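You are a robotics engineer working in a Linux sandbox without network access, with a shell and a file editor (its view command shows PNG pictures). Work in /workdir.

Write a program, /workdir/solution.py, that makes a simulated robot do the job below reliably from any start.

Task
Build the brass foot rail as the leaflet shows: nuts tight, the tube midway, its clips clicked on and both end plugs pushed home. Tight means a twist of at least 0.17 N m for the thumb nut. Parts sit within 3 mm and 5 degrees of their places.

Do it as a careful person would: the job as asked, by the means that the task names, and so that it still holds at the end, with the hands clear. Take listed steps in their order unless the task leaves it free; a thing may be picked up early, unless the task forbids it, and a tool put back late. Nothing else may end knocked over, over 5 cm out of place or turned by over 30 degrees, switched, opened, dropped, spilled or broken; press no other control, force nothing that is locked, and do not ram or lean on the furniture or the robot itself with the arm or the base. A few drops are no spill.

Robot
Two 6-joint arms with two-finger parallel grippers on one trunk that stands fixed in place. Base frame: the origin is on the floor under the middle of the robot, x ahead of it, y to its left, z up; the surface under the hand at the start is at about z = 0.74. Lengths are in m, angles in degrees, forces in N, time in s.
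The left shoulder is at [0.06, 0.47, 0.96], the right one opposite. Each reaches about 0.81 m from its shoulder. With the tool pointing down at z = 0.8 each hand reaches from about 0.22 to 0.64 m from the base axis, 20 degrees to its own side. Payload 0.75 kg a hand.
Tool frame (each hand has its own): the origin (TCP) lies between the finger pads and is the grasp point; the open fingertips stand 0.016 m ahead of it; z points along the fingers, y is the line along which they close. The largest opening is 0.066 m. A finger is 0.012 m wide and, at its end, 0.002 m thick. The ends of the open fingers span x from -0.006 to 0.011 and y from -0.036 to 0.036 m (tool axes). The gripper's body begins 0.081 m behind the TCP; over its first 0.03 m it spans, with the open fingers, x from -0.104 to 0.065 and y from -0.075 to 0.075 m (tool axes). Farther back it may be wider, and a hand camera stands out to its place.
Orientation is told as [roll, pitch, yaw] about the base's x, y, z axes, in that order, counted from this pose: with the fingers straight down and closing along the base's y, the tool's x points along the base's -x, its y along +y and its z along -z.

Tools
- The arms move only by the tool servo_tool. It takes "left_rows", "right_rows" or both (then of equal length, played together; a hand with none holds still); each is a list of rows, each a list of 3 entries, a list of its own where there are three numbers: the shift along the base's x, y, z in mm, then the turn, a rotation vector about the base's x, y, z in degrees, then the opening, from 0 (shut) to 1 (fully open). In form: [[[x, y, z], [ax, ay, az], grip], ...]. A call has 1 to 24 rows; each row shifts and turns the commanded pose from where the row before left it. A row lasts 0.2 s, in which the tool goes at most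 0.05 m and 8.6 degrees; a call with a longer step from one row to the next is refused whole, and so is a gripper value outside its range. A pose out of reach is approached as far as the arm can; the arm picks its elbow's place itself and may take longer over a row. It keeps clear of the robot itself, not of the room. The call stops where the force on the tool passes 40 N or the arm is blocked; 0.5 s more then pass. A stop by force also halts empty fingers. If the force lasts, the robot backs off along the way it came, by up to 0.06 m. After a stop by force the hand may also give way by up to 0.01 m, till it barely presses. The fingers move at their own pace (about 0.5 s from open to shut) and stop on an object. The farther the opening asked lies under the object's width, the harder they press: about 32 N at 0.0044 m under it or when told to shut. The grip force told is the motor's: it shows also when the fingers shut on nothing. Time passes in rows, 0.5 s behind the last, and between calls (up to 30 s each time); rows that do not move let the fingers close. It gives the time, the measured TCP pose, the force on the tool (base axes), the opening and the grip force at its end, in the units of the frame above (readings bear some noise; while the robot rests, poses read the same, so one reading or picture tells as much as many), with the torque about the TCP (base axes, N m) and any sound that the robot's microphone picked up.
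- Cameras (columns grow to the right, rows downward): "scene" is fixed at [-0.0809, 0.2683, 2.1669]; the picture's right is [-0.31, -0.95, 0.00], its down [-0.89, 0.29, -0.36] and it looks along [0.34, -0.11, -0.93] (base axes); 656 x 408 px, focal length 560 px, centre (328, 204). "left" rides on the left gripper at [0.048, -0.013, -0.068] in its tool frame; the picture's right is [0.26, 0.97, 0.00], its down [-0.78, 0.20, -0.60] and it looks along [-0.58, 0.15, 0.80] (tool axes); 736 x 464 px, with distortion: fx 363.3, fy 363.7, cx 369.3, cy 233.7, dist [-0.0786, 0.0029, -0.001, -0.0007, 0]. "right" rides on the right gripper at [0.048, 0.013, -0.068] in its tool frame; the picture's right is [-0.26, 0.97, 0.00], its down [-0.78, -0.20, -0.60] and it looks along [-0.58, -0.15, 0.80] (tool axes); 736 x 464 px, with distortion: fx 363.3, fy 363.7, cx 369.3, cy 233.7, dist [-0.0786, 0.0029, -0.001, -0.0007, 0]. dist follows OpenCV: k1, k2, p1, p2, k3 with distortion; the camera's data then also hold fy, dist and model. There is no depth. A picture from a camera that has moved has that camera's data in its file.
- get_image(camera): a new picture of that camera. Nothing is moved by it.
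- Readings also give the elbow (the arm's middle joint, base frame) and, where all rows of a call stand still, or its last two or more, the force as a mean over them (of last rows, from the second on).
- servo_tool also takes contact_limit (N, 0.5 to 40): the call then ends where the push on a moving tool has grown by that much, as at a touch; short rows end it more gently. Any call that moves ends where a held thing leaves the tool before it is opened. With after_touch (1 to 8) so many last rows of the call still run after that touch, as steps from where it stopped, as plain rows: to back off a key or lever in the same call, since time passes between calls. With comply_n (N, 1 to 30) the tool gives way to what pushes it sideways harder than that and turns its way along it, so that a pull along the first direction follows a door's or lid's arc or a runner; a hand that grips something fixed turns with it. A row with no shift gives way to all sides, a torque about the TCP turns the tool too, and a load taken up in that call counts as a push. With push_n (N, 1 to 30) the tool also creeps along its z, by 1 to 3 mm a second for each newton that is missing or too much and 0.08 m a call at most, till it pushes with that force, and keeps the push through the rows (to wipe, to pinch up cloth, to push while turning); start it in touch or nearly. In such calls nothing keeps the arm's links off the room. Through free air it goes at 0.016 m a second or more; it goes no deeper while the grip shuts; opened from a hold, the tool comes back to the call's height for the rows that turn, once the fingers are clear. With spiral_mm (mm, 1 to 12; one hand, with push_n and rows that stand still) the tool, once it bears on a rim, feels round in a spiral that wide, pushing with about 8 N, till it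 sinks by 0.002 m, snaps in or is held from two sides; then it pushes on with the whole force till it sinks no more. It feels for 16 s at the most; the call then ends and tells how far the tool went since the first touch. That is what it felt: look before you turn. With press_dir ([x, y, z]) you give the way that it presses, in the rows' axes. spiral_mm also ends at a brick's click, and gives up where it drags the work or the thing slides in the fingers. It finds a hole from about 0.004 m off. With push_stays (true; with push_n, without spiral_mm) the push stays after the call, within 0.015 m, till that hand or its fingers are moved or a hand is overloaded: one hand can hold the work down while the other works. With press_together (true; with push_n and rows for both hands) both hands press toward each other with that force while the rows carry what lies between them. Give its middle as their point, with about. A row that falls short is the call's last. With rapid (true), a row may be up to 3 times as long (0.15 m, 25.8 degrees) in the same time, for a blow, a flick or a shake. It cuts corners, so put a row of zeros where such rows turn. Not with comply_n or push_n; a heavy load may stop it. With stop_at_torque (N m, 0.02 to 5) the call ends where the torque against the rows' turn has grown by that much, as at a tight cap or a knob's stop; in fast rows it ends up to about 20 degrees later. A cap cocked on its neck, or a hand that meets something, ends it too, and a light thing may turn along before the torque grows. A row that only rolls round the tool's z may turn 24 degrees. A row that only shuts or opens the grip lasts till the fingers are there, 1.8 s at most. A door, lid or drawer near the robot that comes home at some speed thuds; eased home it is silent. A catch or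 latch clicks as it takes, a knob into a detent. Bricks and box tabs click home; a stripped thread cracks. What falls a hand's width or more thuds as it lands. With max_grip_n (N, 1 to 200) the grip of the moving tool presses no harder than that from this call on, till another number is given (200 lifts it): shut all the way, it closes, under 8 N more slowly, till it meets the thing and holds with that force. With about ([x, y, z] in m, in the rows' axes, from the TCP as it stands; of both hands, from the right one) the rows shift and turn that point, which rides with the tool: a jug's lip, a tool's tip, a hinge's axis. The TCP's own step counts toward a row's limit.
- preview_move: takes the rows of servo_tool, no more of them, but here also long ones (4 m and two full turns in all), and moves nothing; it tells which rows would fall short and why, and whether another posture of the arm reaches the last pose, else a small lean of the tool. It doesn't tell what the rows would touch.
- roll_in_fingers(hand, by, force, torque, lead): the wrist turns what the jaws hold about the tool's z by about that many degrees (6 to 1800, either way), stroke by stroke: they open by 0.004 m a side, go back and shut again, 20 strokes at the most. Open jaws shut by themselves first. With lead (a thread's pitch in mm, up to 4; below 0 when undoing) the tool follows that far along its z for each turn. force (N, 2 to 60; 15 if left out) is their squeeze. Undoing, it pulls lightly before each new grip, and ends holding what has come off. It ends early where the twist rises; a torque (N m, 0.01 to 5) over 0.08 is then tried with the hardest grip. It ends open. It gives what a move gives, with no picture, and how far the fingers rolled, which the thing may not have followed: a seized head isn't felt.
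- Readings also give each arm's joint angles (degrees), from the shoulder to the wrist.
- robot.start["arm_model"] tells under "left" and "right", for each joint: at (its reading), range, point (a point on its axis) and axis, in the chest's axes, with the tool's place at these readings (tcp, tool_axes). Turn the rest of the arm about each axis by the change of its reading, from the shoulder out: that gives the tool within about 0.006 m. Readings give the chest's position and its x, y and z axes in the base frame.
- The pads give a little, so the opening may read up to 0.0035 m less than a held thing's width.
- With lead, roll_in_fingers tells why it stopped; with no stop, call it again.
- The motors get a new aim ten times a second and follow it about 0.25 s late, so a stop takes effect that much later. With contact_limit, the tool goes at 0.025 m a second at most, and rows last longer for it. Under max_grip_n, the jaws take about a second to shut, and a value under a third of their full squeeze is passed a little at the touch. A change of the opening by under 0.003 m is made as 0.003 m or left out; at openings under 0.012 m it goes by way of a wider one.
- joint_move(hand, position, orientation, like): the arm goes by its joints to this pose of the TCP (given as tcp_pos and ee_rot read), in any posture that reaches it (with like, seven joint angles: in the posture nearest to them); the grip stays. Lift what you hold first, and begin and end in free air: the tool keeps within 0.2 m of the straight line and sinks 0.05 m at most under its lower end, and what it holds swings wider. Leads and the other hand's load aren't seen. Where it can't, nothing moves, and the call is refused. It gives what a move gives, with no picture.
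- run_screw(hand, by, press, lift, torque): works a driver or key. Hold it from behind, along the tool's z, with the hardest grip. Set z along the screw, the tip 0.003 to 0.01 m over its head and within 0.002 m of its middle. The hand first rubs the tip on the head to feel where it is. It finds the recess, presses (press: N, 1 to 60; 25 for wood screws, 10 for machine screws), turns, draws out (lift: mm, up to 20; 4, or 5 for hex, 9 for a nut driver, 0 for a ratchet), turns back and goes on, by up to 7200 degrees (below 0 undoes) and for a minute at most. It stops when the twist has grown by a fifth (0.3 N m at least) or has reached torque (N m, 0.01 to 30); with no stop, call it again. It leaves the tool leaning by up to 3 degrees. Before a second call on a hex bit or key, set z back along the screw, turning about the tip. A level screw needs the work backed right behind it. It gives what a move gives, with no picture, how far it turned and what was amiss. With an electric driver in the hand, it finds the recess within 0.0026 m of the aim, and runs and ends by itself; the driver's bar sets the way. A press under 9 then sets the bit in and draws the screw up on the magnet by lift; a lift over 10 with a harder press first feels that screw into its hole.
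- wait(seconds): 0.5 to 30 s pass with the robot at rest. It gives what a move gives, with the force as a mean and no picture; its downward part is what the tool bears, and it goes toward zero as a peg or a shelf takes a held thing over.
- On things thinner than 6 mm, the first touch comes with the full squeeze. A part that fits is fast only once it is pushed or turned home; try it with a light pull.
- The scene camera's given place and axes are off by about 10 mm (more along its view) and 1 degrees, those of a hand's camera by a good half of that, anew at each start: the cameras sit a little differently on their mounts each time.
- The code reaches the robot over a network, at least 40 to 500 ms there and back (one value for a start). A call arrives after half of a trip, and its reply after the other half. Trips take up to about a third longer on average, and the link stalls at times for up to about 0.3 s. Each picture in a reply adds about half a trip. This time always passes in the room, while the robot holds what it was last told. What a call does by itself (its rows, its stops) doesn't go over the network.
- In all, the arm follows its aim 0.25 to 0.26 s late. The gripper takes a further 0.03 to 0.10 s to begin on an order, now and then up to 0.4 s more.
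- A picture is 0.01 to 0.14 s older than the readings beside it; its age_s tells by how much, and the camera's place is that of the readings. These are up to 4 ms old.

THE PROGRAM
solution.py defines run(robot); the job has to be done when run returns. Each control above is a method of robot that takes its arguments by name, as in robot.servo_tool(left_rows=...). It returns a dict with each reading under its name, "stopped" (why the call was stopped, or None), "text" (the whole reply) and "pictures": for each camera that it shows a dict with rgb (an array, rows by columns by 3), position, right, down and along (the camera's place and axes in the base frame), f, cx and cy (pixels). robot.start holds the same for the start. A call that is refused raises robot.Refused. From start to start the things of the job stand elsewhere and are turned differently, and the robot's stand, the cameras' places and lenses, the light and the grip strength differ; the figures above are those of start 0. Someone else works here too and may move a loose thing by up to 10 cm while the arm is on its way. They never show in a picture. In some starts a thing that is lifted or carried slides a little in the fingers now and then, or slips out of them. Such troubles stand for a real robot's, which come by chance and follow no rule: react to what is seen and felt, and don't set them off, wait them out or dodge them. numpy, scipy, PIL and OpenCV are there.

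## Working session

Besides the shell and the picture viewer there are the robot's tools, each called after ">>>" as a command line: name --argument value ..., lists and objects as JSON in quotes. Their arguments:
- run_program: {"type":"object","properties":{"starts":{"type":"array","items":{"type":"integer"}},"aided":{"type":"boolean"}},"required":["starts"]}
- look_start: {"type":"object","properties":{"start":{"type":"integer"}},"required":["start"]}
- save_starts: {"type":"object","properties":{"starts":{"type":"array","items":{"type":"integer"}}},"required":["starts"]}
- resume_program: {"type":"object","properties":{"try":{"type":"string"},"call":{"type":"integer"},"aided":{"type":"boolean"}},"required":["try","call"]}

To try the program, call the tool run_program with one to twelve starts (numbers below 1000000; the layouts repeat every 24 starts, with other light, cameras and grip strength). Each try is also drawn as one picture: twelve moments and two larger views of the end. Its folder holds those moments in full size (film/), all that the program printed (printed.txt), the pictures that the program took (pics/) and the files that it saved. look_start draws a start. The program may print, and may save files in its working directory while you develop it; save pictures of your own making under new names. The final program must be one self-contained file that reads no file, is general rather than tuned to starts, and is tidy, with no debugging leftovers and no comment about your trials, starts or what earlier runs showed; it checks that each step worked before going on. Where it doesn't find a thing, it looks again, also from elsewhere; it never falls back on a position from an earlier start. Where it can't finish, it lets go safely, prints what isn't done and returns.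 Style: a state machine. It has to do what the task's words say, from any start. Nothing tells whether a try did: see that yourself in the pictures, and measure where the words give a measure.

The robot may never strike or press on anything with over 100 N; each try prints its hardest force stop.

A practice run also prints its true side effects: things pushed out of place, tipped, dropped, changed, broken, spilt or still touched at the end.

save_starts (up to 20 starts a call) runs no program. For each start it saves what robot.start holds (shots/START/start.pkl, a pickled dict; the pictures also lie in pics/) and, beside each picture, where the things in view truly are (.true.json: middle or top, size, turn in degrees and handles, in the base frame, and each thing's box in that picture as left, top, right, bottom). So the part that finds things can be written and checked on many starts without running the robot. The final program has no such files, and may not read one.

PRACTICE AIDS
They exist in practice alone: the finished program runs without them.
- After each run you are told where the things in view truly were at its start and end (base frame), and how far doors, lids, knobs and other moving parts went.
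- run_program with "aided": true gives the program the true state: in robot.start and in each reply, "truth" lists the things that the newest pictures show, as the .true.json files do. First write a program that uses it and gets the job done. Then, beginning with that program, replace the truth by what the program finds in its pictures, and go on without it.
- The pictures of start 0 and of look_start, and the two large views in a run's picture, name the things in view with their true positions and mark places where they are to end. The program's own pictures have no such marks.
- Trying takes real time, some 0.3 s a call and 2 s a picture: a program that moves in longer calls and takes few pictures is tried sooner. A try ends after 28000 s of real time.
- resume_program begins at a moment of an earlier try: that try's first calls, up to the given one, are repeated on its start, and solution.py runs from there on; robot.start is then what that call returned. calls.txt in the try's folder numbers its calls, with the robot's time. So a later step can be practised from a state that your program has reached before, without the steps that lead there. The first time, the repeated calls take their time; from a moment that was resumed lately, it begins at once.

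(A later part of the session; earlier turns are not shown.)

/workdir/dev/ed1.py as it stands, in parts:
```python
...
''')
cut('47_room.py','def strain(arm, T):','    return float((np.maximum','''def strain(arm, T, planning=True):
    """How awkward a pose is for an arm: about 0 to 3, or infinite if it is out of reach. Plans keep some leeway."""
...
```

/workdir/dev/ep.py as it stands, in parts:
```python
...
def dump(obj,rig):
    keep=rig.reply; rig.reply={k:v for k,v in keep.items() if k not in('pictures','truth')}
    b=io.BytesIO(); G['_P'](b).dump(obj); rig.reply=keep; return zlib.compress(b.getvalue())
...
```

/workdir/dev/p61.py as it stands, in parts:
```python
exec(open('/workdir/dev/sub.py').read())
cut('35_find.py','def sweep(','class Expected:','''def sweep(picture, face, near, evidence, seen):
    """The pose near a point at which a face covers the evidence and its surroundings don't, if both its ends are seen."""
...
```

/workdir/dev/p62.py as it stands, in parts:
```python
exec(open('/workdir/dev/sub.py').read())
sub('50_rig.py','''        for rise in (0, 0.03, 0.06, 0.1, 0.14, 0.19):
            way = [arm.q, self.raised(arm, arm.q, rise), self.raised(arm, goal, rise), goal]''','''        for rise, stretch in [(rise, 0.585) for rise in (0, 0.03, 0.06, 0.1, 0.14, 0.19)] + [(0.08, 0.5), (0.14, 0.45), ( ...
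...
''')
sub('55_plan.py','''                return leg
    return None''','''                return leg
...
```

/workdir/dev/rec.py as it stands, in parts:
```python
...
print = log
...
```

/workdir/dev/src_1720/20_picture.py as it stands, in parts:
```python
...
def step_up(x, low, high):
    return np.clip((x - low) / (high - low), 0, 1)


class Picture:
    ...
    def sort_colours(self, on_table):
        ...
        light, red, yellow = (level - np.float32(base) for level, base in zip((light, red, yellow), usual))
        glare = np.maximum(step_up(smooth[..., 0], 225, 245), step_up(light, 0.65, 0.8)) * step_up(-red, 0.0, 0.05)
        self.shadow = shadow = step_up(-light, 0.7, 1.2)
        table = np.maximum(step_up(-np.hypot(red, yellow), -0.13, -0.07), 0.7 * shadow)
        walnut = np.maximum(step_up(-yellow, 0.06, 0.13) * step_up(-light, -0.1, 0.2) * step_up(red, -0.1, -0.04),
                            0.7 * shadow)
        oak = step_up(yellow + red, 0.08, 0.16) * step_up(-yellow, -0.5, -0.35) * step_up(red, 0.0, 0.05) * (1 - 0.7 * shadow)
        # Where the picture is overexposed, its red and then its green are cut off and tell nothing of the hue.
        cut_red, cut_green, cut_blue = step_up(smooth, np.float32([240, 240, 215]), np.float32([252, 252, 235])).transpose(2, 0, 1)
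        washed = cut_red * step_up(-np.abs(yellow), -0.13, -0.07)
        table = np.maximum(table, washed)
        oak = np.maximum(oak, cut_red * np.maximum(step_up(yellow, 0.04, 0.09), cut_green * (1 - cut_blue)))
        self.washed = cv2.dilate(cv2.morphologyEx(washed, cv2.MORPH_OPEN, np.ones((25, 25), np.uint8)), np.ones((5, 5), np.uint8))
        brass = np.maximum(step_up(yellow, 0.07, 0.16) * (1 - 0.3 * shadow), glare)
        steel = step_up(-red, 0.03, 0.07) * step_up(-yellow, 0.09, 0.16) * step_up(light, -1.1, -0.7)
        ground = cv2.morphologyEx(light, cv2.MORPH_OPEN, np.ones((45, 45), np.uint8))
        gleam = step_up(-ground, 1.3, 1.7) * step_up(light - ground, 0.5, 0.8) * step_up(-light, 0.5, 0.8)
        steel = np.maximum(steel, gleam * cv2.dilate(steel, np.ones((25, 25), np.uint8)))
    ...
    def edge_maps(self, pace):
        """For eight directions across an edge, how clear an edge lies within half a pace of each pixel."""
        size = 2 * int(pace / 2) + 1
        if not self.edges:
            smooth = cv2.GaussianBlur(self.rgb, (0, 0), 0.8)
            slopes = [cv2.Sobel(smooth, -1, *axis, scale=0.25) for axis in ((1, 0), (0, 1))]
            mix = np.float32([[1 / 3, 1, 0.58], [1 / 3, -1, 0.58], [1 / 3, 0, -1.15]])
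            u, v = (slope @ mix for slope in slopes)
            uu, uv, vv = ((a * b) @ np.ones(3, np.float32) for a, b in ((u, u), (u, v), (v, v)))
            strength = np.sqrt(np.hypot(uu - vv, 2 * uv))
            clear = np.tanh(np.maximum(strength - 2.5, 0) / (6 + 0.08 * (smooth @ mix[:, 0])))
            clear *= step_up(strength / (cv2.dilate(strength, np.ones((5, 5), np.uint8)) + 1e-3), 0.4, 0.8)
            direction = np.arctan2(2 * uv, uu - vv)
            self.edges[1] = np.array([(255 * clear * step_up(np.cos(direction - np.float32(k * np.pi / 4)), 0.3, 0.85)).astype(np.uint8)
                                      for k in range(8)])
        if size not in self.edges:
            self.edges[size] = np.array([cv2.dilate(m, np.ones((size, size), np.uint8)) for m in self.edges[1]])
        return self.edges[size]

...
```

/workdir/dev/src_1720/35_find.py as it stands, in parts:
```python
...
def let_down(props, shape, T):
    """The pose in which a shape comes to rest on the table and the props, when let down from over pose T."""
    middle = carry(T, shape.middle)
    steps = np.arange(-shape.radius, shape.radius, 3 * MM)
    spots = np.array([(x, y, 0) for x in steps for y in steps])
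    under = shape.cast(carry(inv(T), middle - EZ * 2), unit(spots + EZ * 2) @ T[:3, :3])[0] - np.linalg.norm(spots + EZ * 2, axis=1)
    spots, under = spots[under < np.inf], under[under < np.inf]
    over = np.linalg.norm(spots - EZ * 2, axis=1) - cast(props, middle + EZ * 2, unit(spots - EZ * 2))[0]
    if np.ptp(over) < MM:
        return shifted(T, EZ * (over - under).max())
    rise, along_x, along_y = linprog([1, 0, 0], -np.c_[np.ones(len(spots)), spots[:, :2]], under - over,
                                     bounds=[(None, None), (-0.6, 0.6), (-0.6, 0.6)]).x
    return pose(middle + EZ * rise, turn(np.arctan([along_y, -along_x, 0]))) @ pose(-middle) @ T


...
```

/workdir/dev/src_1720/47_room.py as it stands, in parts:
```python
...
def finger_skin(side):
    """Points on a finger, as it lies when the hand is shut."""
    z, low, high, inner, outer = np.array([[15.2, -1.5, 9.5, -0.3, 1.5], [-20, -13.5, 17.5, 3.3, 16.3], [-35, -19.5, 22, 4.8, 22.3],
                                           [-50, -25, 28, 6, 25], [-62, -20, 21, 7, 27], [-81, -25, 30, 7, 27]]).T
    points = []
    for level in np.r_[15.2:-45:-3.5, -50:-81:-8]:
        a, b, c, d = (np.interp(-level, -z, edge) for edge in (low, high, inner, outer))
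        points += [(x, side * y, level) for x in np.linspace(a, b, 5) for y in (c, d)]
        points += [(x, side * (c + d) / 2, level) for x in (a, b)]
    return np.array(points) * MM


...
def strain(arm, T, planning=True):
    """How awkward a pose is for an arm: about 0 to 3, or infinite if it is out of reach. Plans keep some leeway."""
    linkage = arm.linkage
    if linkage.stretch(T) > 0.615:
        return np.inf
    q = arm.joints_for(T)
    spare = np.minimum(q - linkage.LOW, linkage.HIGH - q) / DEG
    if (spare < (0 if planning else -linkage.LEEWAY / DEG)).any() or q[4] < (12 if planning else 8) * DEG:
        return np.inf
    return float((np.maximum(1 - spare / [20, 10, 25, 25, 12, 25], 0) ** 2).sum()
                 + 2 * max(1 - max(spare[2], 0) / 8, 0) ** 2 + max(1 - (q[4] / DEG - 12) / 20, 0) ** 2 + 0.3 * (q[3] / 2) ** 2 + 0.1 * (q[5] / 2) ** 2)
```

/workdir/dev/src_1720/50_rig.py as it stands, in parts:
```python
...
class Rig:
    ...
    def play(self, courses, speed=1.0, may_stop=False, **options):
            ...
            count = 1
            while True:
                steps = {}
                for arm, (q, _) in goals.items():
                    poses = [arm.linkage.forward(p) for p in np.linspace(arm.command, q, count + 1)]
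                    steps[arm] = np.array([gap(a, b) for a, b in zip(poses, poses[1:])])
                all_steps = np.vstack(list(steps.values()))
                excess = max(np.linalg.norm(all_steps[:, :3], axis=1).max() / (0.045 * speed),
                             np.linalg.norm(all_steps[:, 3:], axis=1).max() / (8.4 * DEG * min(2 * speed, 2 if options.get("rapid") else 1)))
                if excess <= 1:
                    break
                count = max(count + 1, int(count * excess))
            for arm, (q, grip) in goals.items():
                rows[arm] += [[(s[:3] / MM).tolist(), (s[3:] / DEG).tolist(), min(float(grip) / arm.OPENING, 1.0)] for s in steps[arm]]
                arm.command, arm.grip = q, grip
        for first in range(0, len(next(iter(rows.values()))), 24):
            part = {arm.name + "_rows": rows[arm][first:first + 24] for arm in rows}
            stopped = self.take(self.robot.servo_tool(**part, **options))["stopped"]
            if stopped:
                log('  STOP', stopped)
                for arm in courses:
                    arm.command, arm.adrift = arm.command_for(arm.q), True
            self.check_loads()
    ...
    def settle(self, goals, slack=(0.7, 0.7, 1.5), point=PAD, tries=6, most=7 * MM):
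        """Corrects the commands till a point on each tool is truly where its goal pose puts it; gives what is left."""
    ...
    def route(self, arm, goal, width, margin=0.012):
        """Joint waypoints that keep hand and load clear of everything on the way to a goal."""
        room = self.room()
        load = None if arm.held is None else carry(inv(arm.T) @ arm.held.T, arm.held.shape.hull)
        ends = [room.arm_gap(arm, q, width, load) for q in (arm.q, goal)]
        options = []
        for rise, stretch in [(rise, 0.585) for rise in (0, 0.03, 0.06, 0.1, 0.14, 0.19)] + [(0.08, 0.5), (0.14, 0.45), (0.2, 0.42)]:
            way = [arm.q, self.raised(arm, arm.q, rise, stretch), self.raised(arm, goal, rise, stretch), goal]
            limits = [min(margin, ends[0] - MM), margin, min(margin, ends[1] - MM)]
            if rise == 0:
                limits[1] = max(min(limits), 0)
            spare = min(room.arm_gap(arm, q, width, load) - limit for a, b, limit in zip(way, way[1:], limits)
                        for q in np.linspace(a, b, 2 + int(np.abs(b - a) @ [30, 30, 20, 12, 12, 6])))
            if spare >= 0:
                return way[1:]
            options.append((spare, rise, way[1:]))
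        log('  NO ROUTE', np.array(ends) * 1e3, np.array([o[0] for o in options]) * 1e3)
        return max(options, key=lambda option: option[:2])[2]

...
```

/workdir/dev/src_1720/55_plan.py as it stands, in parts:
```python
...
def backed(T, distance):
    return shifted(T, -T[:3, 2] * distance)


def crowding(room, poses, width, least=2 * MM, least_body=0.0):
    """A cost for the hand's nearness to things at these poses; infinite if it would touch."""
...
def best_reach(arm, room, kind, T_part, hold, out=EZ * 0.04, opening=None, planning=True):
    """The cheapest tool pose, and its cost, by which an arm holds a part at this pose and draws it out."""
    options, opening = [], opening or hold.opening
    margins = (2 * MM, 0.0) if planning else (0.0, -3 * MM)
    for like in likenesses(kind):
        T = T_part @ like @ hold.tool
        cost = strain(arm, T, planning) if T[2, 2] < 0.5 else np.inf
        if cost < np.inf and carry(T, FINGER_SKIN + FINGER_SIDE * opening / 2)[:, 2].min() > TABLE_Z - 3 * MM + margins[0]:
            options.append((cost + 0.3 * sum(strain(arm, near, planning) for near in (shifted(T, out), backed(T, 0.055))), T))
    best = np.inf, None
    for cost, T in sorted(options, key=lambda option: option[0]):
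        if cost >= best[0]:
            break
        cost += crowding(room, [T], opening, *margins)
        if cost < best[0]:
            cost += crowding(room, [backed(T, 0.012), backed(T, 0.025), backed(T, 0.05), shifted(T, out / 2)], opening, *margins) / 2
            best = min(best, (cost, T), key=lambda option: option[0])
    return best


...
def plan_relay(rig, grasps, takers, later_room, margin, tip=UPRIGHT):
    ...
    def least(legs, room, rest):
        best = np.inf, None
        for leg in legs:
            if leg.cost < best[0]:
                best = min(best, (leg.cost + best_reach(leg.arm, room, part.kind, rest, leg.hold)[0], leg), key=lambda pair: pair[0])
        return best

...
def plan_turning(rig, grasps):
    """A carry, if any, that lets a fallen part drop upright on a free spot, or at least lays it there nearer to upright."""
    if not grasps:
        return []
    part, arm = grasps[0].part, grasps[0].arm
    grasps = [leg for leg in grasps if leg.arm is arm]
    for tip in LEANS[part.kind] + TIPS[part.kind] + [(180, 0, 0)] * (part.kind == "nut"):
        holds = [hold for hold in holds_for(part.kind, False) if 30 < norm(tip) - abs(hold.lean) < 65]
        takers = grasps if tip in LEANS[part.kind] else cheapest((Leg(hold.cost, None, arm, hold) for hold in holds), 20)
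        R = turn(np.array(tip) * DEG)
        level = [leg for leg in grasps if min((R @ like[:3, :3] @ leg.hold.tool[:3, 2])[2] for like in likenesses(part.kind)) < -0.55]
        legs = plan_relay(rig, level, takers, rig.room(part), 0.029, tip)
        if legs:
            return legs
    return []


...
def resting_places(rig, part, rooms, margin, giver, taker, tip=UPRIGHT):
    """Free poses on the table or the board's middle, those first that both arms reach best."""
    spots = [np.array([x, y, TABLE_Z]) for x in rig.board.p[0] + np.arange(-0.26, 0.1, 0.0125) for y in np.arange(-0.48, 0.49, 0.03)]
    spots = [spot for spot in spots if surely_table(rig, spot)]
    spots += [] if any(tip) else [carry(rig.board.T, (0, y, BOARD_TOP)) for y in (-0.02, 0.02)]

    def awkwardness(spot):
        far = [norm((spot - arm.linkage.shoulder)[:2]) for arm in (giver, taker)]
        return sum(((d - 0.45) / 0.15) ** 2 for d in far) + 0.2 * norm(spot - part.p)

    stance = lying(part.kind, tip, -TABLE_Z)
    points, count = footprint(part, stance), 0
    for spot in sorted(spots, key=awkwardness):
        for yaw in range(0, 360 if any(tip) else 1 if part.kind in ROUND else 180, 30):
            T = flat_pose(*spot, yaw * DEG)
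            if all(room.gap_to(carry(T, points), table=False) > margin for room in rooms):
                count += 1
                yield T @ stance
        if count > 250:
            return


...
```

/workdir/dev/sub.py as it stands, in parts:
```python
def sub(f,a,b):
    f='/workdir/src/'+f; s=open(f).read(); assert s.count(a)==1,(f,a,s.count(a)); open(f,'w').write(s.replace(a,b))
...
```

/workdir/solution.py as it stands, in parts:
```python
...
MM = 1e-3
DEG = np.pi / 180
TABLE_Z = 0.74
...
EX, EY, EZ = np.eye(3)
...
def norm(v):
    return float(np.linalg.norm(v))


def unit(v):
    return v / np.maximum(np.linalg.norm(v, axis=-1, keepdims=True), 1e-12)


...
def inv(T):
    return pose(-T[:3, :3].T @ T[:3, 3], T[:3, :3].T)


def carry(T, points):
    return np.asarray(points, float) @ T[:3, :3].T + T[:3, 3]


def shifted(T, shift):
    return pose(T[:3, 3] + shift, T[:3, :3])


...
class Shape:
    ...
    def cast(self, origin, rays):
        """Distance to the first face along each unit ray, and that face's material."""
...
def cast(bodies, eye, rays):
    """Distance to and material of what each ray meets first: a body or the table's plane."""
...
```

```bash
cd /workdir && sed -n 20,300p src/52_survey.py
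```

```text
            options.append((strain(arm, T) + ((lean - 20) / 40) ** 2, T))
    cost, T = min(options, key=lambda option: option[0], default=(np.inf, None))
    return T if cost < np.inf else None


def calibrate_cameras(rig):
    """Measures, by the open fingers, how each camera sits on its hand."""
    waiting = list(rig.arms)
    for x, y, swing, least in ((0.42, 0.42, 0, 0.6), (0.52, 0.38, 40, 0.6), (0.42, 0.34, -30, 0.55), (0.45, 0.45, 15, 0.4)):
        rig.travel({arm: view_of(rig, arm, x, arm.side * y, 0.35, swing) for arm in waiting}, Arm.OPENING)
        for arm in list(waiting):
            arm.camera.put(arm.mount, arm.MOUNT_SPREAD, arm)
            shares = rig.measure(rig.picture(arm), arm.fingers, 0)
            log('fingers', arm.name, np.round(list(shares.values()), 2), rig.model.x[arm.camera.index] / U)
            if np.mean(list(shares.values())) > least:
                waiting.remove(arm)
        if not waiting:
            return
    raise Trouble("a hand's camera does not show its fingers")


def unseen(rig):
    return [kind for kind in FACES if all(body.kind != kind for body in rig.parts + rig.obstacles)]


def beside_arms(rig, picture):
    """The part of the scene camera's picture in which the arms hide nothing."""
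    mask = np.ones((picture.height, picture.width), np.uint8)
    for arm in rig.arms:
        shoulder, elbow, wrist = arm.linkage.chain(arm.q)[2][1:4]
        hand = carry(arm.T, np.r_[BODY_SKIN, FINGER_SKIN + FINGER_SIDE * arm.width / 2])
        links = [np.array([a, b])[:, None] + 0.05 * np.r_[np.eye(3), -np.eye(3)] for a, b in ((shoulder, elbow), (elbow, wrist))]
        for points in [hand] + links:
            pixels = picture.project(carry(inv(picture.camera.T), points.reshape(-1, 3))).clip(-5000, 5000)
            cv2.fillConvexPoly(mask, cv2.convexHull(pixels.astype(np.int32)), 0)
    return cv2.erode(mask, patch(15))


def find_big(rig, arm=None):
    """Looks for the unseen big things by the scene camera, or by a hand's; adds those that the picture's edges bear out."""
    picture, model = rig.picture(arm), rig.model
    rig.measure(picture, [body for body in rig.parts + rig.obstacles if body.kind in FACES], 0.4)
    colours = picture.material * np.float32(1 / 255)
    expected = Expected(picture, [] if arm is None else arm.fingers)
    free = beside_arms(rig, picture) if arm is None else expected.clear
    table = cv2.dilate(expected.bare, patch(11)) * free
    looks = {"board": (0, colours[WALNUT] * (1 - colours[STEEL]), table, [0.1, 0.02, 0.02], 0.45),
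             "tube": (0.012, colours[BRASS], table, [6, 0.2, 0], 0.47),
             "leaflet": (0, cv2.morphologyEx(colours[PAPER], cv2.MORPH_CLOSE, patch(15)), free, [2, 1, 1], 0.55)}
    for kind in unseen(rig):
        rise, evidence, seen, spread, least = looks[kind]
        T = sweep(picture, FACES[kind], np.array([AHEAD[kind], 0, TABLE_Z + rise]), evidence, seen)
        if T is not None:
            body, among = Part(model, kind), rig.obstacles if kind == "leaflet" else rig.parts
            body.put(T, [30, 30, *spread, 3])
            among.append(body)
            share = rig.measure(picture, [body], least)[body]
            log('  big', kind, round(share, 2), body.p, round(yaw_of(body.T) / DEG))
            if share < least:
                among.remove(body)
            elif kind == "board":
                rig.board = body


def find_big_things(rig):
    """Looks for board, tube and leaflet by the scene camera and, while one is not found, from other places."""
    find_big(rig)
    for (aside, swing), arm in itertools.product(((0, 0), (0.1, 30), (-0.1, -15)), rig.arms):
        views = [view_of(rig, arm, AHEAD[kind], arm.side * aside, 0.52, swing) for kind in unseen(rig)]
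        for view in [view for view in views if view is not None][:1]:
            rig.travel({arm: view, rig.other(arm): park_pose(rig.other(arm))}, Arm.OPENING)
            find_big(rig, arm)
            find_big(rig)


def check_parts(rig, picture, spared=None):
    """Measures the loose parts in a hand's picture and forgets those that are gone; gives the shares of their edges found."""
    arm = picture.camera.parent
    expected = Expected(picture, rig.in_sight(arm))
    shown = [part for part in rig.loose() if expected.in_view(part.shape, part.T) > 0.3]
    shares = rig.measure(picture, [rig.board] + [body for body in rig.obstacles if body.kind == "leaflet"] + shown, 0.25)
    expected = Expected(picture, rig.in_sight(arm))
    for part in shown:
        in_view = min(expected.in_view(part.shape, part.T), 2 * expected.cover(part)) * (norm(part.p - arm.p) < 0.5)
        part.merit = min(part.merit + in_view * (shares[part] - 0.4) * (shares[part] > 0), 0.6)
        part.sure = part.sure or part.merit > 0.2 and part.stands_on_table
        gone = in_view > 0.7 and expected.presence(part) + shares[part] < (0.4 if part.kind == "nut" else 0.8)
        if gone:
            shares[part] = 0.0
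        if (gone or part.merit < 0) and part is not spared:
            log('  gone', part.kind, part.p, round(shares[part], 2), expected.presence(part))
            rig.forget(part)
    return shares


def strange_patches(rig, picture):
    """For each patch in a hand's picture that no known thing explains, the likely (score, kind, pose) of a part there."""
    expected, lost = Expected(picture, rig.in_sight(picture.camera.parent)), fallen(rig)
    tips = [(kind, tip) for kind in TIPS for tip in [UPRIGHT] + TIPS[kind] * (kind in lost)]

    def likely(score, kind, T):
        score, in_view = score + 0.1 * (kind in missing(rig)), expected.in_view(SHAPES[kind], T)
        return score > (0.5 if kind in lost else 0.6) and in_view > 0.4 and score + in_view > 1.2

    for options in sightings(picture, expected, tips, "nut" in lost):
        if any(likely(*option) for option in options):
            yield options if options[0][1] == "nut" else [option for option in options if likely(*option)][:3]


def observe(rig, picture, spared=None):
    """Checks the known parts in a hand's picture and adds new ones; gives the known ones' shares."""
    shares = check_parts(rig, picture, spared)
    for options in strange_patches(rig, picture):
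        options = [(0.3 * score, kind, T) for score, kind, T in options
                   if can_lie(rig, kind, T) and all(norm(carry(T, SHAPES[kind].middle) - spot) > 0.02 for spot in rig.phantoms)]
        part = adopt(rig, [picture], options, 0.4)
        if part is not None:
            wanted = sum(other.kind == part.kind and other.sure for other in rig.parts) <= KIT[part.kind]
            part.sure = part.merit > 0.2 and part.stands_on_table
            if not (part.sure or wanted):
                rig.forget(part)
    return shares


def can_lie(rig, kind, T):
    """Whether a part at pose T would be borne by something, and lie in nothing else."""
    shape, room = SHAPES[kind], Room([body for body in rig.parts if body.sure])
    core = np.concatenate([np.linspace(middle - half / 2, middle + half / 2, 5) for middle, half, _ in shape.solids])
    return room.gap_to(carry(T, core), False) > -MM and rig.room().gap_to(carry(T, shape.hull)) < 6 * MM


def adopt(rig, pictures, options, least):
    """Adds and gives the part, of some (credit, kind, pose), that the pictures' edges bear out best, if well enough."""
    model, trials = rig.model, []
    model.spare.append(model.grow(6))
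    x, P = model.x, model.P

    def add(kind, T):
        model.x, model.P = x.copy(), P.copy()
        part = Part(model, kind)
        rig.parts.append(part)
        part.lay(T, 8, 8)
        bodies = rig.in_sight(pictures[0].camera.parent)
        shares = model.fit([(picture, part) for picture in pictures], bodies)
        if len(pictures) > 1:
            counts = np.array([len(Outline(picture, part, bodies, 4).points) for picture in pictures]) + 1
            if len(options) > 1: log('    option', kind, T[:3, 3] * 1e3, T[:3, 2], np.array(shares), counts, '->', part.p * 1e3, part.T[:3, 2])
            shares = [np.average(shares + [0.2], weights=np.r_[counts, counts.max() / 2])]
        part.merit = shares[0] - 0.4
        return part

    for credit, kind, T in options:
        part = add(kind, T)
        rig.forget(part)
        known = any(other.kind == kind and other.sure and norm(other.p - part.p) < 6 * MM for other in rig.parts)
        if part.merit + 0.4 > least and not known:
            trials.append((part.merit + credit, kind, T))
    model.x, model.P = x, P
    return add(*max(trials, key=lambda trial: trial[0])[1:]) if trials else None


def close_views(rig, spot):
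    """Up to three (arm, tool pose) from which a camera sees a spot from near by, each from another side."""
    options, chosen = [], []
    for arm, swing, distance in itertools.product(rig.arms, range(-150, 151, 30), (0.17, 0.23)):
        T = view_of(rig, arm, *spot[:2], distance, swing, spot[2])
        if T is not None:
            eye = (T @ arm.mount)[:3, 3]
            if cast(rig.parts + rig.obstacles, eye, unit(spot - eye)[None])[0][0] > norm(spot - eye) - 0.012:
                options.append((strain(arm, T) + 12 * distance, arm, T, spot - eye))

    def cost(option):
        return option[0] + sum(5 * np.exp(-angle_between(option[3], other[3]) / 0.35) + 0.3 * (option[1] is not other[1])
                               for other in chosen)

    while options and len(chosen) < 3:
        chosen.append(options.pop(int(np.argmin([cost(option) for option in options]))))
    return sorted((option[1:3] for option in chosen), key=lambda view: view[0].side)


def examine(rig, kind, T, seats):
    """Looks from several sides at where a part seemed to lie, and adds it if one pose explains all the pictures."""
    shape, pictures = SHAPES[kind], []
    spot = carry(T, shape.middle)
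    props = [body for body in rig.parts + rig.obstacles if body.kind not in ("leaflet", "trunk")
             and (body.is_loose or body.kind not in ("tube", "clip", "plug"))]
    poses = [T]
    for arm, view in close_views(rig, spot):
        rig.travel({arm: view, rig.other(arm): park_pose(rig.other(arm))}, Arm.OPENING)
        picture = rig.picture(arm)
        check_parts(rig, picture)
        for _, other, T in itertools.chain(*strange_patches(rig, picture)):
            if other == kind and norm(carry(T, shape.middle) - spot) < 0.035 + shape.radius:
                poses += propped(picture, props, shape, T)
        picture.camera, T = Frame(rig.model), picture.camera.T
        picture.camera.put(T, [0.7] * 3 + [0.1] * 3)
        pictures.append(picture)
    options = [(0.03, kind, T) for other, T in seats if other == kind and norm(T[:3, 3] - spot) < 0.035 + shape.radius]
    for T in poses:
        if can_lie(rig, kind, T) and all(apart(kind, T, option[2]) > 5 * MM for option in options):
            options.append((0.03 * (T[2, 2] > 0.9999), kind, T))
    log('  examine', kind, spot * 1e3, len(pictures), 'pictures', len(options), 'options', truth_near(rig, kind, spot, .07))
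    if not pictures or adopt(rig, pictures, options[:60], 0.42) is None:
        rig.phantoms.append(spot)
    rig.model.spare += [picture.camera.index for picture in pictures]


def clear_doubts(rig, seats):
    """Examines the parts that aren't sure, the likeliest first, for as long as their kind is missing."""
    doubtful = sorted((part for part in rig.loose() if not part.sure), key=lambda part: -part.merit)
    guesses = [(part.kind, part.T) for part in doubtful]
    for part in doubtful:
        rig.forget(part)
    for kind, T in guesses:
        if kind in missing(rig):
            examine(rig, kind, T, seats)


def look_from(rig, views):
    """Observes the table by each arm that can take its view, given as (x, y, distance, swing)."""
    poses = {arm: view_of(rig, arm, *view) for arm, view in views.items()}
    poses = {arm: T for arm, T in poses.items() if T is not None}
    if poses:
        rig.travel({arm: poses.get(arm, park_pose(arm)) for arm in rig.arms}, Arm.OPENING)
    for arm in poses:
        observe(rig, rig.picture(arm))


def survey(rig):
    """Looks over the board and both sides of the table, which also shows how the arms truly stand."""
    x, y = rig.board.p[:2]
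    for ahead, aside, distance, swing in ((0, 0.13, 0.35, 0), (0, 0.22, 0.28, -50), (0, 0.2, 0.28, 75), (-0.2, 0.14, 0.35, -20)):
        look_from(rig, {arm: (x + ahead, y + arm.side * aside, distance, swing) for arm in rig.arms})
    for x, y, swing in ((0.38, 0.43, 0), (0.58, 0.4, 40)):
        look_from(rig, {arm: (x, arm.side * y, 0.35, swing) for arm in rig.arms})


def missing(rig):
    return [kind for kind, count in KIT.items() if sum(part.kind == kind and part.sure for part in rig.parts) < count]


def fallen(rig):
    return rig.dropped.intersection(missing(rig))


def search(rig, offset, seats):
    """Looks round where a part was last seen, then all over the table, for as long as small parts are missing.

    The seats are the (kind, pose) of the empty places, into which a part may have dropped.
    """
    views, near, rig.phantoms = [], rig.last_seen, []
    if near is not None:
        arms = sorted(rig.arms, key=lambda arm: norm(near - arm.linkage.shoulder))
        views += [{arms[i]: (*near[:2], distance, swing + offset)}
                  for i, distance, swing in ((0, 0.3, 0), (0, 0.3, 60), (0, 0.3, -60), (1, 0.35, 0), (0, 0.2, 20))]
    for swing in (offset - 35, offset + 50):
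        views += [{arm: (x, arm.side * y, 0.29, swing) for arm in rig.arms}
                  for x, y in ((0.66, 0.32), (0.6, 0.52), (0.36, 0.52), (0.3, 0.28), (0.5, 0.3))]
        views += [{arm: (rig.board.p[0] + ahead, rig.board.p[1] + arm.side * 0.06, 0.27, swing)}
                  for arm in rig.arms for ahead in (-0.25, -0.1, 0.1)]
    clear_doubts(rig, seats)
    for view in views:
        if set(missing(rig)) <= {"tube"}:
            return
        log('search', missing(rig))
        look_from(rig, view)
        clear_doubts(rig, seats)
    rig.dropped.update(missing(rig))


def park_pose(arm):
    return pose((0.26, arm.side * 0.44, 1.04), turn(EZ * arm.side * 20 * DEG) @ TOOL_DOWN)


def park(rig, *arms):
    """Takes arms to their own sides of the table."""
    goals = {arm: park_pose(arm) for arm in arms if norm(arm.p - park_pose(arm)[:3, 3]) > 0.03}
    if goals:
        rig.travel(goals, rest=0)
```

```bash
cd /workdir && cat src/70_nuts.py src/80_tube.py
```

```text
# ---------------------------------------------------------------- turning the nuts

STROKE_OPENING, PITCH = 27.5 * MM, 1 * MM


class Stroke:
    """A clockwise turn of the hand about a stud, from one bearing to another."""

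    def __init__(self, cost, arm, hold, first, last):
        self.cost, self.arm, self.hold, self.first, self.last = cost, arm, hold, first, last

    def poses(self, seat):
        count = 2 + int((self.last - self.first) / (16 * DEG))
        return [seat @ pose(R=turn(-EZ * a)) @ self.hold.tool for a in np.linspace(self.first, self.last, count)]


def plan_stroke(rig, nut, seat):
    """The longest stroke, with room to spare, that an arm can make round a nut on its seat."""
    room, step = rig.room(nut), 3 * DEG
    best = Stroke(np.inf, None, None, 0, 0)
    for lean in sorted(range(-60, 61, 6), key=abs):
        if best.cost < 1 + (lean / 40) ** 2:
            break
        hold = Hold((0, 0, 9.2 + min(abs(lean), 30) / 15), EY, 21.6, lean)
        poses = [seat @ pose(R=turn(-EZ * i * step)) @ hold.tool for i in range(120)]
        for arm in rig.arms:
            costs, rolls = np.array([strain(arm, T) for T in poses]) / 2, np.zeros(120)
            for i in np.flatnonzero(costs < np.inf):
                upper = carry(poses[i], (FINGER_SKIN + FINGER_SIDE * STROKE_OPENING / 2)[FINGER_SKIN[:, 2] < 0])
                spare = min(room.gap_to(upper), room.body_gap(poses[i]) + 0.004)
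                costs[i] += max(1 - spare / 0.004, 0) ** 2 * 4 if spare > -0.003 else np.inf
                rolls[i] = arm.joints_for(poses[i])[5]
            costs[np.abs(rolls - np.roll(rolls, 1)) > 4] = np.inf
            for count in range(4, 56):
                spans = costs[(np.arange(120)[:, None] + np.arange(count + 1)) % 120]
                total = 50 / count + 0.5 * (spans.mean(1) + spans.max(1)) + (lean / 40) ** 2
                if total.min() < best.cost:
                    best = Stroke(total.min(), arm, hold, total.argmin() * step, (total.argmin() + count) * step)
    if best.arm is None:
        raise Trouble("no hand has room to turn the nut")
    return best


def straddle(rig, arm, T):
    """Sets the slightly open fingers down on both sides of a nut, or corrects them where they stand there."""
    for _ in range(5):
        if not arm.adrift and norm(arm.p - T[:3, 3]) < 8 * MM and rig.settle({arm: T}, (1.6, 1.6, 2), tries=2, most=np.inf) < 3.5 * MM:
            return
        if arm.adrift:
            rig.glide(arm, backed(T, 0.03), push=0 * EZ)
            rig.anchor(arm)
        rig.glide(arm, backed(T, 0.014))
        if rig.settle({arm: backed(T, 0.014)}, (1, 1, 2), tries=4, most=np.inf) < 5 * MM:
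            rig.glide(arm, T, push=0 * EZ, speed=0.2, rest=2)
        log('  straddle', gap(T, arm.T) / U)
    raise Trouble("the fingers don't go down round the nut")


def turn_nut(rig, arm, poses, limit, fast):
    """Grips the nut and turns it through the poses; gives the angle, and whether the twist reached its limit."""
    straddle(rig, arm, poses[0])
    start = arm.T
    course = [(arm.command, 0)] + rig.lines({arm: poses[1:]}, 0, {arm: -EZ}, rest=1, pace=17 * DEG)[arm][1:]
    stopped = rig.play({arm: course}, 1.0 if fast else 0.25, True, rapid=fast, stop_at_torque=limit)
    angle, width = norm(gap(start, arm.T)[3:]), arm.width
    log('    stroke', round(angle / DEG), 'of', round(norm(gap(poses[0], poses[-1])[3:]) / DEG), limit, 'from', gap(poses[0], start)[:3] / MM, 'w', width,
        'M', arm.torque, 'end', (carry(arm.T, PAD) - carry(poses[0], PAD)) / MM)
    if not 0.016 < width < 0.026 or stopped and "torque" not in stopped:
        rig.set_grip(STROKE_OPENING, arm)
        raise Trouble("the fingers lost the nut")
    return angle, bool(stopped)


def turn_back(rig, arm, poses):
    """Opens the fingers a little and goes back to the first of the poses."""
    opening = [(arm.command_for(arm.joints_for(poses[-1])), STROKE_OPENING)] * 2
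    back = rig.lines({arm: poses[-2::-1]}, STROKE_OPENING, rest=1, pace=17 * DEG)[arm]
    rig.play({arm: opening + back}, rapid=True)


def work_nut(rig, stroke, place, limits, fast):
    """Looks at a nut, then makes a stroke for each limit of the twist; gives its height and whether a limit was reached."""
    arm = stroke.arm

    def left():
        return max(THREAD_Z - PLATE_Z - place.turns * PITCH, 0)

    rig.travel({arm: backed(stroke.poses(place.at())[0], 0.045)}, STROKE_OPENING)
    place.part.put(shifted(place.home, EZ * left()), [0.5, 0.5, 0, 0.2, 0.2, 0], rig.board)
    height = check_place(rig, arm, place)
    if not place.turns:
        place.sank = height < 4.4 * MM
    log('  height', round(height / MM, 1), 'turns', round(place.turns, 2), truth_near(rig, 'nut', place.part.p))
    for limit in limits:
        poses = stroke.poses(place.at(left() / 3))[:None if fast else 5]
        angle, firm = turn_nut(rig, arm, poses, limit, fast)
        place.turns += angle / (2 * np.pi)
        if firm:
            rig.set_grip(STROKE_OPENING, arm)
            break
        turn_back(rig, arm, poses)
    rig.glide(arm, backed(arm.T, 0.03), push=0 * EZ, rest=0)
    return height, firm


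def tighten_nut(rig, place):
    """Runs a nut down its stud, then pulls it on till it stands well over the twist that is asked for.

    One that has sunk to the plate unturned, and spins there, is upside down: it counts as loose again.
    """
    stroke = plan_stroke(rig, place.part, place.at())
    log('stroke', stroke.arm.name, stroke.hold.lean, round(stroke.first / DEG), round(stroke.last / DEG), round(stroke.cost, 1))
    park(rig, rig.other(stroke.arm))
    strokes = 1 + int(3.6 * 2 * np.pi / (stroke.last - stroke.first))
    for _ in range(5):
        if work_nut(rig, stroke, place, [0.2] * strokes, True)[1] or place.turns > 7:
            height, firm = work_nut(rig, stroke, place, (0.3, 0.28, 0.24, 0.2, 0.18), False)
            if firm and (height < 3.5 * MM or place.turns > 8):
                return
            if place.sank and not firm and place.turns > 7.5:
                place.part.put(place.at() @ turned_over("nut"), [0.5, 0.5, 0.5, 0.3, 0.3, 0])
                place.part = None
                rig.dropped.add("nut")
                raise Trouble("the nut is upside down")
    raise Trouble("the nut does not come tight")


# ---------------------------------------------------------------- the tube, its clips and its plugs

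def tube_holds(rig, tube, seat):
    """For each arm, the best hold near its end of the tube, both where it lies and on its seat."""
    room, holds = rig.room(tube), {}
    for arm in rig.arms:
        best = np.inf, None
        for x, roll, lean in itertools.product((188, 200, 172), range(0, 51, 10), (0, 10, 20, 30, 40)):
            hold = Hold((arm.side * x, 0, 0), -arm.side * EY, 38, -lean, (roll / 45) ** 2 + abs(x - 188) / 15, -4)
            hold.tool = pose(EZ * TUBE_RADIUS, turn(-EX * roll * DEG)) @ hold.tool
            poses = [T @ hold.tool for T in (tube.T, seat)]
            cost = hold.cost + sum(strain(arm, T) + strain(arm, shifted(T, EZ * 0.035)) + 0.3 * strain(arm, backed(T, 0.055)) for T in poses)
            if cost < best[0] and room.finger_gap(poses[0], hold.opening) > 2 * MM:
                cost += crowding(room, poses + [backed(T, 0.025) for T in poses], hold.opening)
                best = min(best, (cost, hold), key=lambda option: option[0])
        if best[1] is None:
            raise Trouble("a hand can't get at the tube")
        holds[arm] = best[1]
        log('  tube hold', arm.name, round(best[0], 1), best[1].lean, best[1].tool[:3, 3] / MM, best[1].tool[:3, 2])
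    return holds


def grasp_tube(rig, tube, seat):
    if tube.T[:3, 0] @ seat[:3, 0] < 0:
        tube.base = tube.base @ pose(R=turn(EZ * np.pi))
    holds = tube_holds(rig, tube, seat)

    def poses(back):
        return {arm: backed(tube.T @ hold.tool, back) for arm, hold in holds.items()}

    rig.travel(poses(0.055), Arm.OPENING - 0.008)
    tube.loosen([3, 3, 0.5, 0, 0, 0.5])
    before = tube.T
    shares = [observe(rig, rig.picture(arm)).get(tube, 0) for arm in rig.arms]
    log('  tube seen', shares, gap(before, tube.T) / U)
    if min(shares) < 0.25:
        if tube in rig.parts:
            rig.forget(tube)
        raise Trouble("the tube is not where it was")
    if norm(gap(before, tube.T)[:3]) > 0.01:
        raise Trouble("the tube lies otherwise than thought")
    rig.glide_all(poses(0.03))
    rig.settle(poses(0.03), (1.5, 1.5, 2.5), tries=3)
    rig.glide_all(poses(0))
    rig.settle(poses(0), (1, 1, 1.2), tries=3)
    rig.set_grip(0, *rig.arms)
    log('  width', [arm.width for arm in rig.arms], [gap(T, arm.T) / U for arm, T in poses(0).items()])
    if any(abs(arm.width + 0.0015 - 2 * TUBE_RADIUS) > 0.005 for arm in rig.arms):
        rig.set_grip(holds[rig.left].opening, *rig.arms)
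        raise Trouble("the fingers missed the tube")
    for arm, hold in holds.items():
        hold.tool = inv(tube.T) @ arm.T
        arm.held, arm.hold, arm.weight = tube, hold, WEIGHT["tube"] / 2


def move_tube(rig, way, push=None, speed=0.4):
    """Carries the tube in both hands through some poses."""
    tube, pushes = rig.left.held, None if push is None else dict.fromkeys(rig.arms, push)
    way = [between(A, B, share) for A, B in zip([tube.T] + way, way)
           for share in np.linspace(0, 1, 2 + int(norm(gap(A, B)[3:]) / 0.1))[1:]]
    try:
        rig.play(rig.lines({arm: [T @ arm.hold.tool for T in way] for arm in rig.arms}, pushes=pushes, rest=2), speed)
    finally:
        if tube in rig.parts:
            misses = [arm.p - (way[-1] @ arm.hold.tool)[:3, 3] for arm in rig.arms]
            tube.put(shifted(way[-1], np.mean(misses, 0)), [2, 2, 2, 0.3, 0.3, 0.3])


def lay_tube(rig, place):
    tube = rig.loose("tube")[0]
    grasp_tube(rig, tube, place.at())
    over = place.at(0.036)
    move_tube(rig, [shifted(tube.T, EZ * (over[2, 3] - tube.p[2])), over])
    for out in (0.024, 0.01):
        tube.loosen([2, 3, 2, 0.3, 0, 0.3])
        for arm in rig.arms:
            rig.measure(rig.picture(arm), [tube] + rig.fitted_near(arm.p))
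        log('  tube over', gap(place.at(), tube.T) / U)
        for arm in rig.arms:
            arm.hold.tool = inv(tube.T) @ arm.T
        move_tube(rig, [place.at(out)])
        if norm(place.miss(tube)[0][:2]) < 2.5 * MM:
            break
    for arm in rig.arms:
        arm.weight = 0.0
    move_tube(rig, [place.at()], -EZ, 0.2)
    log('  tube down', gap(place.at(), tube.T) / U)
    place.part, rig.left.held, rig.right.held = tube, None, None
    tube.put(place.home, [2, 0.5, 0.5, 0, 0.1, 0.1], rig.board)
    rig.set_grip(rig.left.hold.opening, *rig.arms)
    rig.glide_all({arm: backed(arm.T, 0.055) for arm in rig.arms}, rest=2)
    check_tube(rig, place)


def check_tube(rig, place, slide=4):
    """Measures the tube in its saddles by both cameras, allowing for a slide in mm; gives how far it lies off midway."""
    tube = place.part
    tube.loosen([slide, 0.3, 0.5, 0, 0.1, 0.1])
    shares = [rig.measure(rig.picture(arm), rig.fitted_near(arm.p, 0.15))[tube] for arm in rig.arms]
    miss = place.miss(tube)[0]
    log('  check tube', shares, miss / MM, place.miss(tube)[1] / DEG, truth_near(rig, 'tube', tube.p))
    if max(shares) < 0.25 or norm(miss[1:]) > 3 * MM or abs(miss[0]) > 0.06:
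        if all(part.is_loose for part in rig.parts if part.kind == "clip"):
            place.part, place.finished = None, False
            rig.forget(tube)
        raise Trouble("the tube is not in its saddles")
    return miss[0]


def press_clip(rig, place):
    """Presses a clip down by the shut fingertips till it clicks."""
    room = rig.room(place.part)
    stances = list(itertools.product(range(-30, 31, 10), range(9, 50, 3), (0, 180)))
    hooks = {arm: best_hook(arm, room, carry(place.at(MM), EZ * CLIP_TOP), stances, 0) for arm in rig.arms}
    arm = min(hooks, key=lambda arm: hooks[arm][0])
    if hooks[arm][1] is None:
        raise Trouble("no hand can press the clip")
    relation = inv(place.at()) @ hooks[arm][1]
    park(rig, rig.other(arm))
    rig.travel({arm: backed(hooks[arm][1], 0.05)}, 0)
    out = check_place(rig, arm, place)
    T, clicks = place.at() @ relation, rig.clicks
    rig.glide(arm, shifted(T, EZ * (out + 0.005)))
    rig.settle({arm: shifted(T, EZ * (out + 0.005))}, (1, 1, 2), FINGERTIP.mean(0), tries=4)
    for force in (2, 8, 12, 16, 20, 24, 28):
        stopped = rig.glide(arm, T, push=-EZ * force, speed=0.25, rest=2, may_stop=True)
        log('  press', hooks[arm][2], force, gap(T, arm.T) / U, arm.force, 'offset', norm(gap(arm.linkage.forward(arm.command), arm.linkage.forward(arm.q))[:3]))
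        if stopped or rig.clicks > clicks or norm(gap(T, arm.T)[:3]) > 0.012:
            break
    rig.glide(arm, shifted(T, EZ * 0.01), push=0 * EZ)
    rig.glide(arm, backed(arm.T, 0.045), push=0 * EZ)
    rig.anchor(arm)
    check_place(rig, arm, place)


def plug_pushers(rig, plugs):
    """For each arm, its plug's place and the pose, in that place's frame, of the shut fingertips on the plug's cap."""
    room, pushers = rig.room(plugs[0].base, *[place.part for place in plugs]), {}
    for arm, place in zip((rig.right, rig.left), plugs):
        holds = [Hold((0, 0, PLUG_HEIGHT / MM), EY, 0, lean, abs(lean) / 20, 8.3) for lean in (0, 8, -8, 16, -16, 24, -24)]
        options = [(best_reach(arm, room, "plug", place.at(), hold, place.axis * 0.02, MM), hold.cost) for hold in holds]
        (_, T), _ = min(options, key=lambda option: option[0][0] + option[1])
        if T is None:
            raise Trouble("a hand can't get at its end plug")
        pushers[arm] = place, inv(place.at()) @ T
    return pushers


def press_plugs(rig, tube_place, plugs):
    """Presses both plugs home against each other, then slides the tube midway between the fingertips."""
    pushers = plug_pushers(rig, plugs)

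    def poses(out=0.0):
        return {arm: place.at(out) @ relation for arm, (place, relation) in pushers.items()}

    def pushes(force):
        return {arm: -place.axis * force for arm, (place, _) in pushers.items()}

    def off_midway():
        return np.mean([arm.p - T[:3, 3] for arm, T in poses().items()], 0) @ along + tube_place.miss(tube_place.part)[0][0]

    along = rig.board.T[:3, 0]
    rig.travel(poses(0.045), 0)
    tube_place.part.loosen([2, 0, 0, 0, 0, 0])
    out = max([check_place(rig, arm, place) for arm, (place, _) in pushers.items()])
    rig.glide_all(poses(max(out, 0) + 0.005))
    rig.settle(poses(max(out, 0) + 0.005), (1, 2, 1), FINGERTIP.mean(0), tries=4)
    goals = {arm: shifted(T, -along * tube_place.miss(tube_place.part)[0][0]) for arm, T in poses().items()}
    for force in (3, 8, 13, 18, 24):
        commands = {arm: arm.command_for(arm.q, 0, push) for arm, push in pushes(force).items()}
        if max(norm(gap(arm.linkage.forward(q), arm.linkage.forward(arm.q))[:3]) for arm, q in commands.items()) > 0.05:
            break
        stopped = rig.glide_all(goals, pushes=pushes(force), speed=0.25, rest=2, may_stop=True)
        log('  press', force, [gap(T, arm.T)[:3] / MM for arm, T in goals.items()], [arm.force for arm in goals])
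        if stopped or max(norm(np.cross(arm.p - T[:3, 3], along)) for arm, T in goals.items()) > 0.01:
            break
    extra = 0.0
    for _ in range(7):
        rig.glide_all({arm: shifted(T, along * extra) for arm, T in goals.items()}, pushes=pushes(4), speed=0.2, rest=2)
        log('  shift', extra / MM, off_midway() / MM)
        if abs(off_midway()) < 0.6 * MM:
            break
        extra = np.clip(extra - off_midway(), -0.02, 0.02)
    tube_place.part.base = shifted(tube_place.part.base, EX * (off_midway() - tube_place.miss(tube_place.part)[0][0]))
    rig.glide_all(poses(0.03), pushes=pushes(0), speed=0.3)
    for arm, (place, _) in pushers.items():
        place.part.put(inv(place.base.T) @ place.at(), [1, 0.3, 0.3, 0.3, 0.3, 0.3], place.base)
        arm.adrift = True


def view_ends(rig, place):
    """Points both cameras down at the tube's ends."""
    ends = {arm: carry(place.at(), (arm.side * (TUBE_HALF - 0.03), 0, TUBE_RADIUS)) for arm in rig.arms}
    views = {arm: view_of(rig, arm, x, y, 0.19, 0, z) for arm, (x, y, z) in ends.items()}
    rig.travel({arm: view_of(rig, arm, *ends[arm][:2], 0.3) if T is None else T for arm, T in views.items()}, Arm.OPENING)
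```

```bash
cd /workdir && cp solution.py /tmp/before.py && python3 - <<'E'
exec(open('dev/sub.py').read())
sub('20_picture.py','''        cut_red, cut_green, cut_blue = step_up(smooth, np.float32([240, 240, 215]), np.float32([252, 252, 235])).transpose(2, 0, 1)''',
'''        cut_red, cut_green, cut_blue = step_up(
            smooth, np.float32([240, 240, 215]), np.float32([252, 252, 235])).transpose(2, 0, 1)''')
sub('20_picture.py','''            self.edges[1] = np.array([(255 * clear * step_up(np.cos(direction - np.float32(k * np.pi / 4)), 0.3, 0.85)).astype(np.uint8)
                                      for k in range(8)])''','''            self.edges[1] = np.array([
                (255 * clear * step_up(np.cos(direction - np.float32(k * np.pi / 4)), 0.3, 0.85)).astype(np.uint8)
                for k in range(8)])''')
sub('35_find.py','''    under = shape.cast(carry(inv(T), middle - EZ * 2), unit(spots + EZ * 2) @ T[:3, :3])[0] - np.linalg.norm(spots + EZ * 2, axis=1)''',
'''    under = (shape.cast(carry(inv(T), middle - EZ * 2), unit(spots + EZ * 2) @ T[:3, :3])[0]
             - np.linalg.norm(spots + EZ * 2, axis=1))''')
sub('47_room.py','''    z, low, high, inner, outer = np.array([[15.2, -1.5, 9.5, -0.3, 1.5], [-20, -13.5, 17.5, 3.3, 16.3], [-35, -19.5, 22, 4.8, 22.3],
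                                           [-50, -25, 28, 6, 25], [-62, -20, 21, 7, 27], [-81, -25, 30, 7, 27]]).T''',
'''    z, low, high, inner, outer = np.array([
        [15.2, -1.5, 9.5, -0.3, 1.5], [-20, -13.5, 17.5, 3.3, 16.3], [-35, -19.5, 22, 4.8, 22.3],
        [-50, -25, 28, 6, 25], [-62, -20, 21, 7, 27], [-81, -25, 30, 7, 27]]).T''')
sub('47_room.py',''' ** 2 + max(1 - (q[4] / DEG - 12) / 20, 0) ** 2 + 0.3 * (q[3] / 2)''',''' ** 2 + max(1 - (q[4] / DEG - 12) / 20, 0) ** 2
                 + 0.3 * (q[3] / 2)''')
sub('50_rig.py','''                             np.linalg.norm(all_steps[:, 3:], axis=1).max() / (8.4''','''                             np.linalg.norm(all_steps[:, 3:], axis=1).max()
                             / (8.4''')
sub('50_rig.py','''min(float(grip) / arm.OPENING, 1.0)] for s in steps[arm]]''','''min(float(grip) / arm.OPENING, 1.0)]
                              for s in steps[arm]]''')
sub('50_rig.py','''        for rise, stretch in [(rise, 0.585) for rise in (0, 0.03, 0.06, 0.1, 0.14, 0.19)] + [(0.08, 0.5), (0.14, 0.45), (0.2, 0.42)]:''',
'''        for rise, stretch in ([(rise, 0.585) for rise in (0, 0.03, 0.06, 0.1, 0.14, 0.19)]
                              + [(0.08, 0.5), (0.14, 0.45), (0.2, 0.42)]):''')
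sub('55_plan.py','''            cost += crowding(room, [backed(T, 0.012), backed(T, 0.025), backed(T, 0.05), shifted(T, out / 2)], opening, *margins) / 2''',
'''            cost += crowding(room, [backed(T, 0.012), backed(T, 0.025), backed(T, 0.05), shifted(T, out / 2)],
                             opening, *margins) / 2''')
sub('55_plan.py','''                best = min(best, (leg.cost + best_reach(leg.arm, room, part.kind, rest, leg.hold)[0], leg), key=lambda pair: pair[0])''',
'''                best = min(best, (leg.cost + best_reach(leg.arm, room, part.kind, rest, leg.hold)[0], leg),
                           key=lambda pair: pair[0])''')
sub('55_plan.py','''        level = [leg for leg in grasps if min(''','''        level = [leg for leg in grasps
                 if min(''')
sub('55_plan.py','''    spots = [np.array([x, y, TABLE_Z]) for x in rig''','''    spots = [np.array([x, y, TABLE_Z])
             for x in rig''')
sub('70_nuts.py','''        if not arm.adrift and norm(arm.p - T[:3, 3]) < 8 * MM and rig.settle({arm: T}, (1.6, 1.6, 2), tries=2, most=np.inf) < 3.5 * MM:''',
'''        if (not arm.adrift and norm(arm.p - T[:3, 3]) < 8 * MM
                and rig.settle({arm: T}, (1.6, 1.6, 2), tries=2, most=np.inf) < 3.5 * MM):''')
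sub('80_tube.py','''0.3 * strain(arm, backed(T, 0.055)) for T in poses)''','''0.3 * strain(arm, backed(T, 0.055))
                                   for T in poses)''')
E
python3 dev/build.py final; awk 'length>130{print FILENAME": "FNR": "length}' solution.py; python3 - <<'E'
import ast
print(ast.dump(ast.parse(open('/tmp/before.py').read()))==ast.dump(ast.parse(open('/workdir/solution.py').read())))
E
grep -n "#" solution.py | cut -c1-160; grep -n -E "\bU\b|truth_near" solution.py; cp solution.py dev/final_1730.py
```

```text
True
23:# ---------------------------------------------------------------- poses
82:# ---------------------------------------------------------------- shapes
274:# The middle and the half sides, in mm, of the face by which a big thing is found, and how far ahead it is looked for.
282:# Heights over the table, and places along the board and the tube.
288:# ---------------------------------------------------------------- pictures
347:        # Where the picture is overexposed, its red and then its green are cut off and tell nothing of the hue.
412:# ---------------------------------------------------------------- the estimate of where everything is
658:# ---------------------------------------------------------------- finding parts
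862:# ---------------------------------------------------------------- the arms' geometry
1061:# ---------------------------------------------------------------- room for the hands
1139:# ---------------------------------------------------------------- moving and looking
1414:# ---------------------------------------------------------------- surveying the table
1416:# Turns, in degrees, by which a part may lie tipped over, and those from which it falls back upright.
1706:# ---------------------------------------------------------------- choosing grasps
1708:# What it costs to do without the leeway that plans otherwise keep.
1981:# ---------------------------------------------------------------- drawing parts nearer
2062:# ---------------------------------------------------------------- picking up, putting down and fitting
2300:# ---------------------------------------------------------------- turning the nuts
2423:# ---------------------------------------------------------------- the tube, its clips and its plugs
2612:# ---------------------------------------------------------------- the job
```

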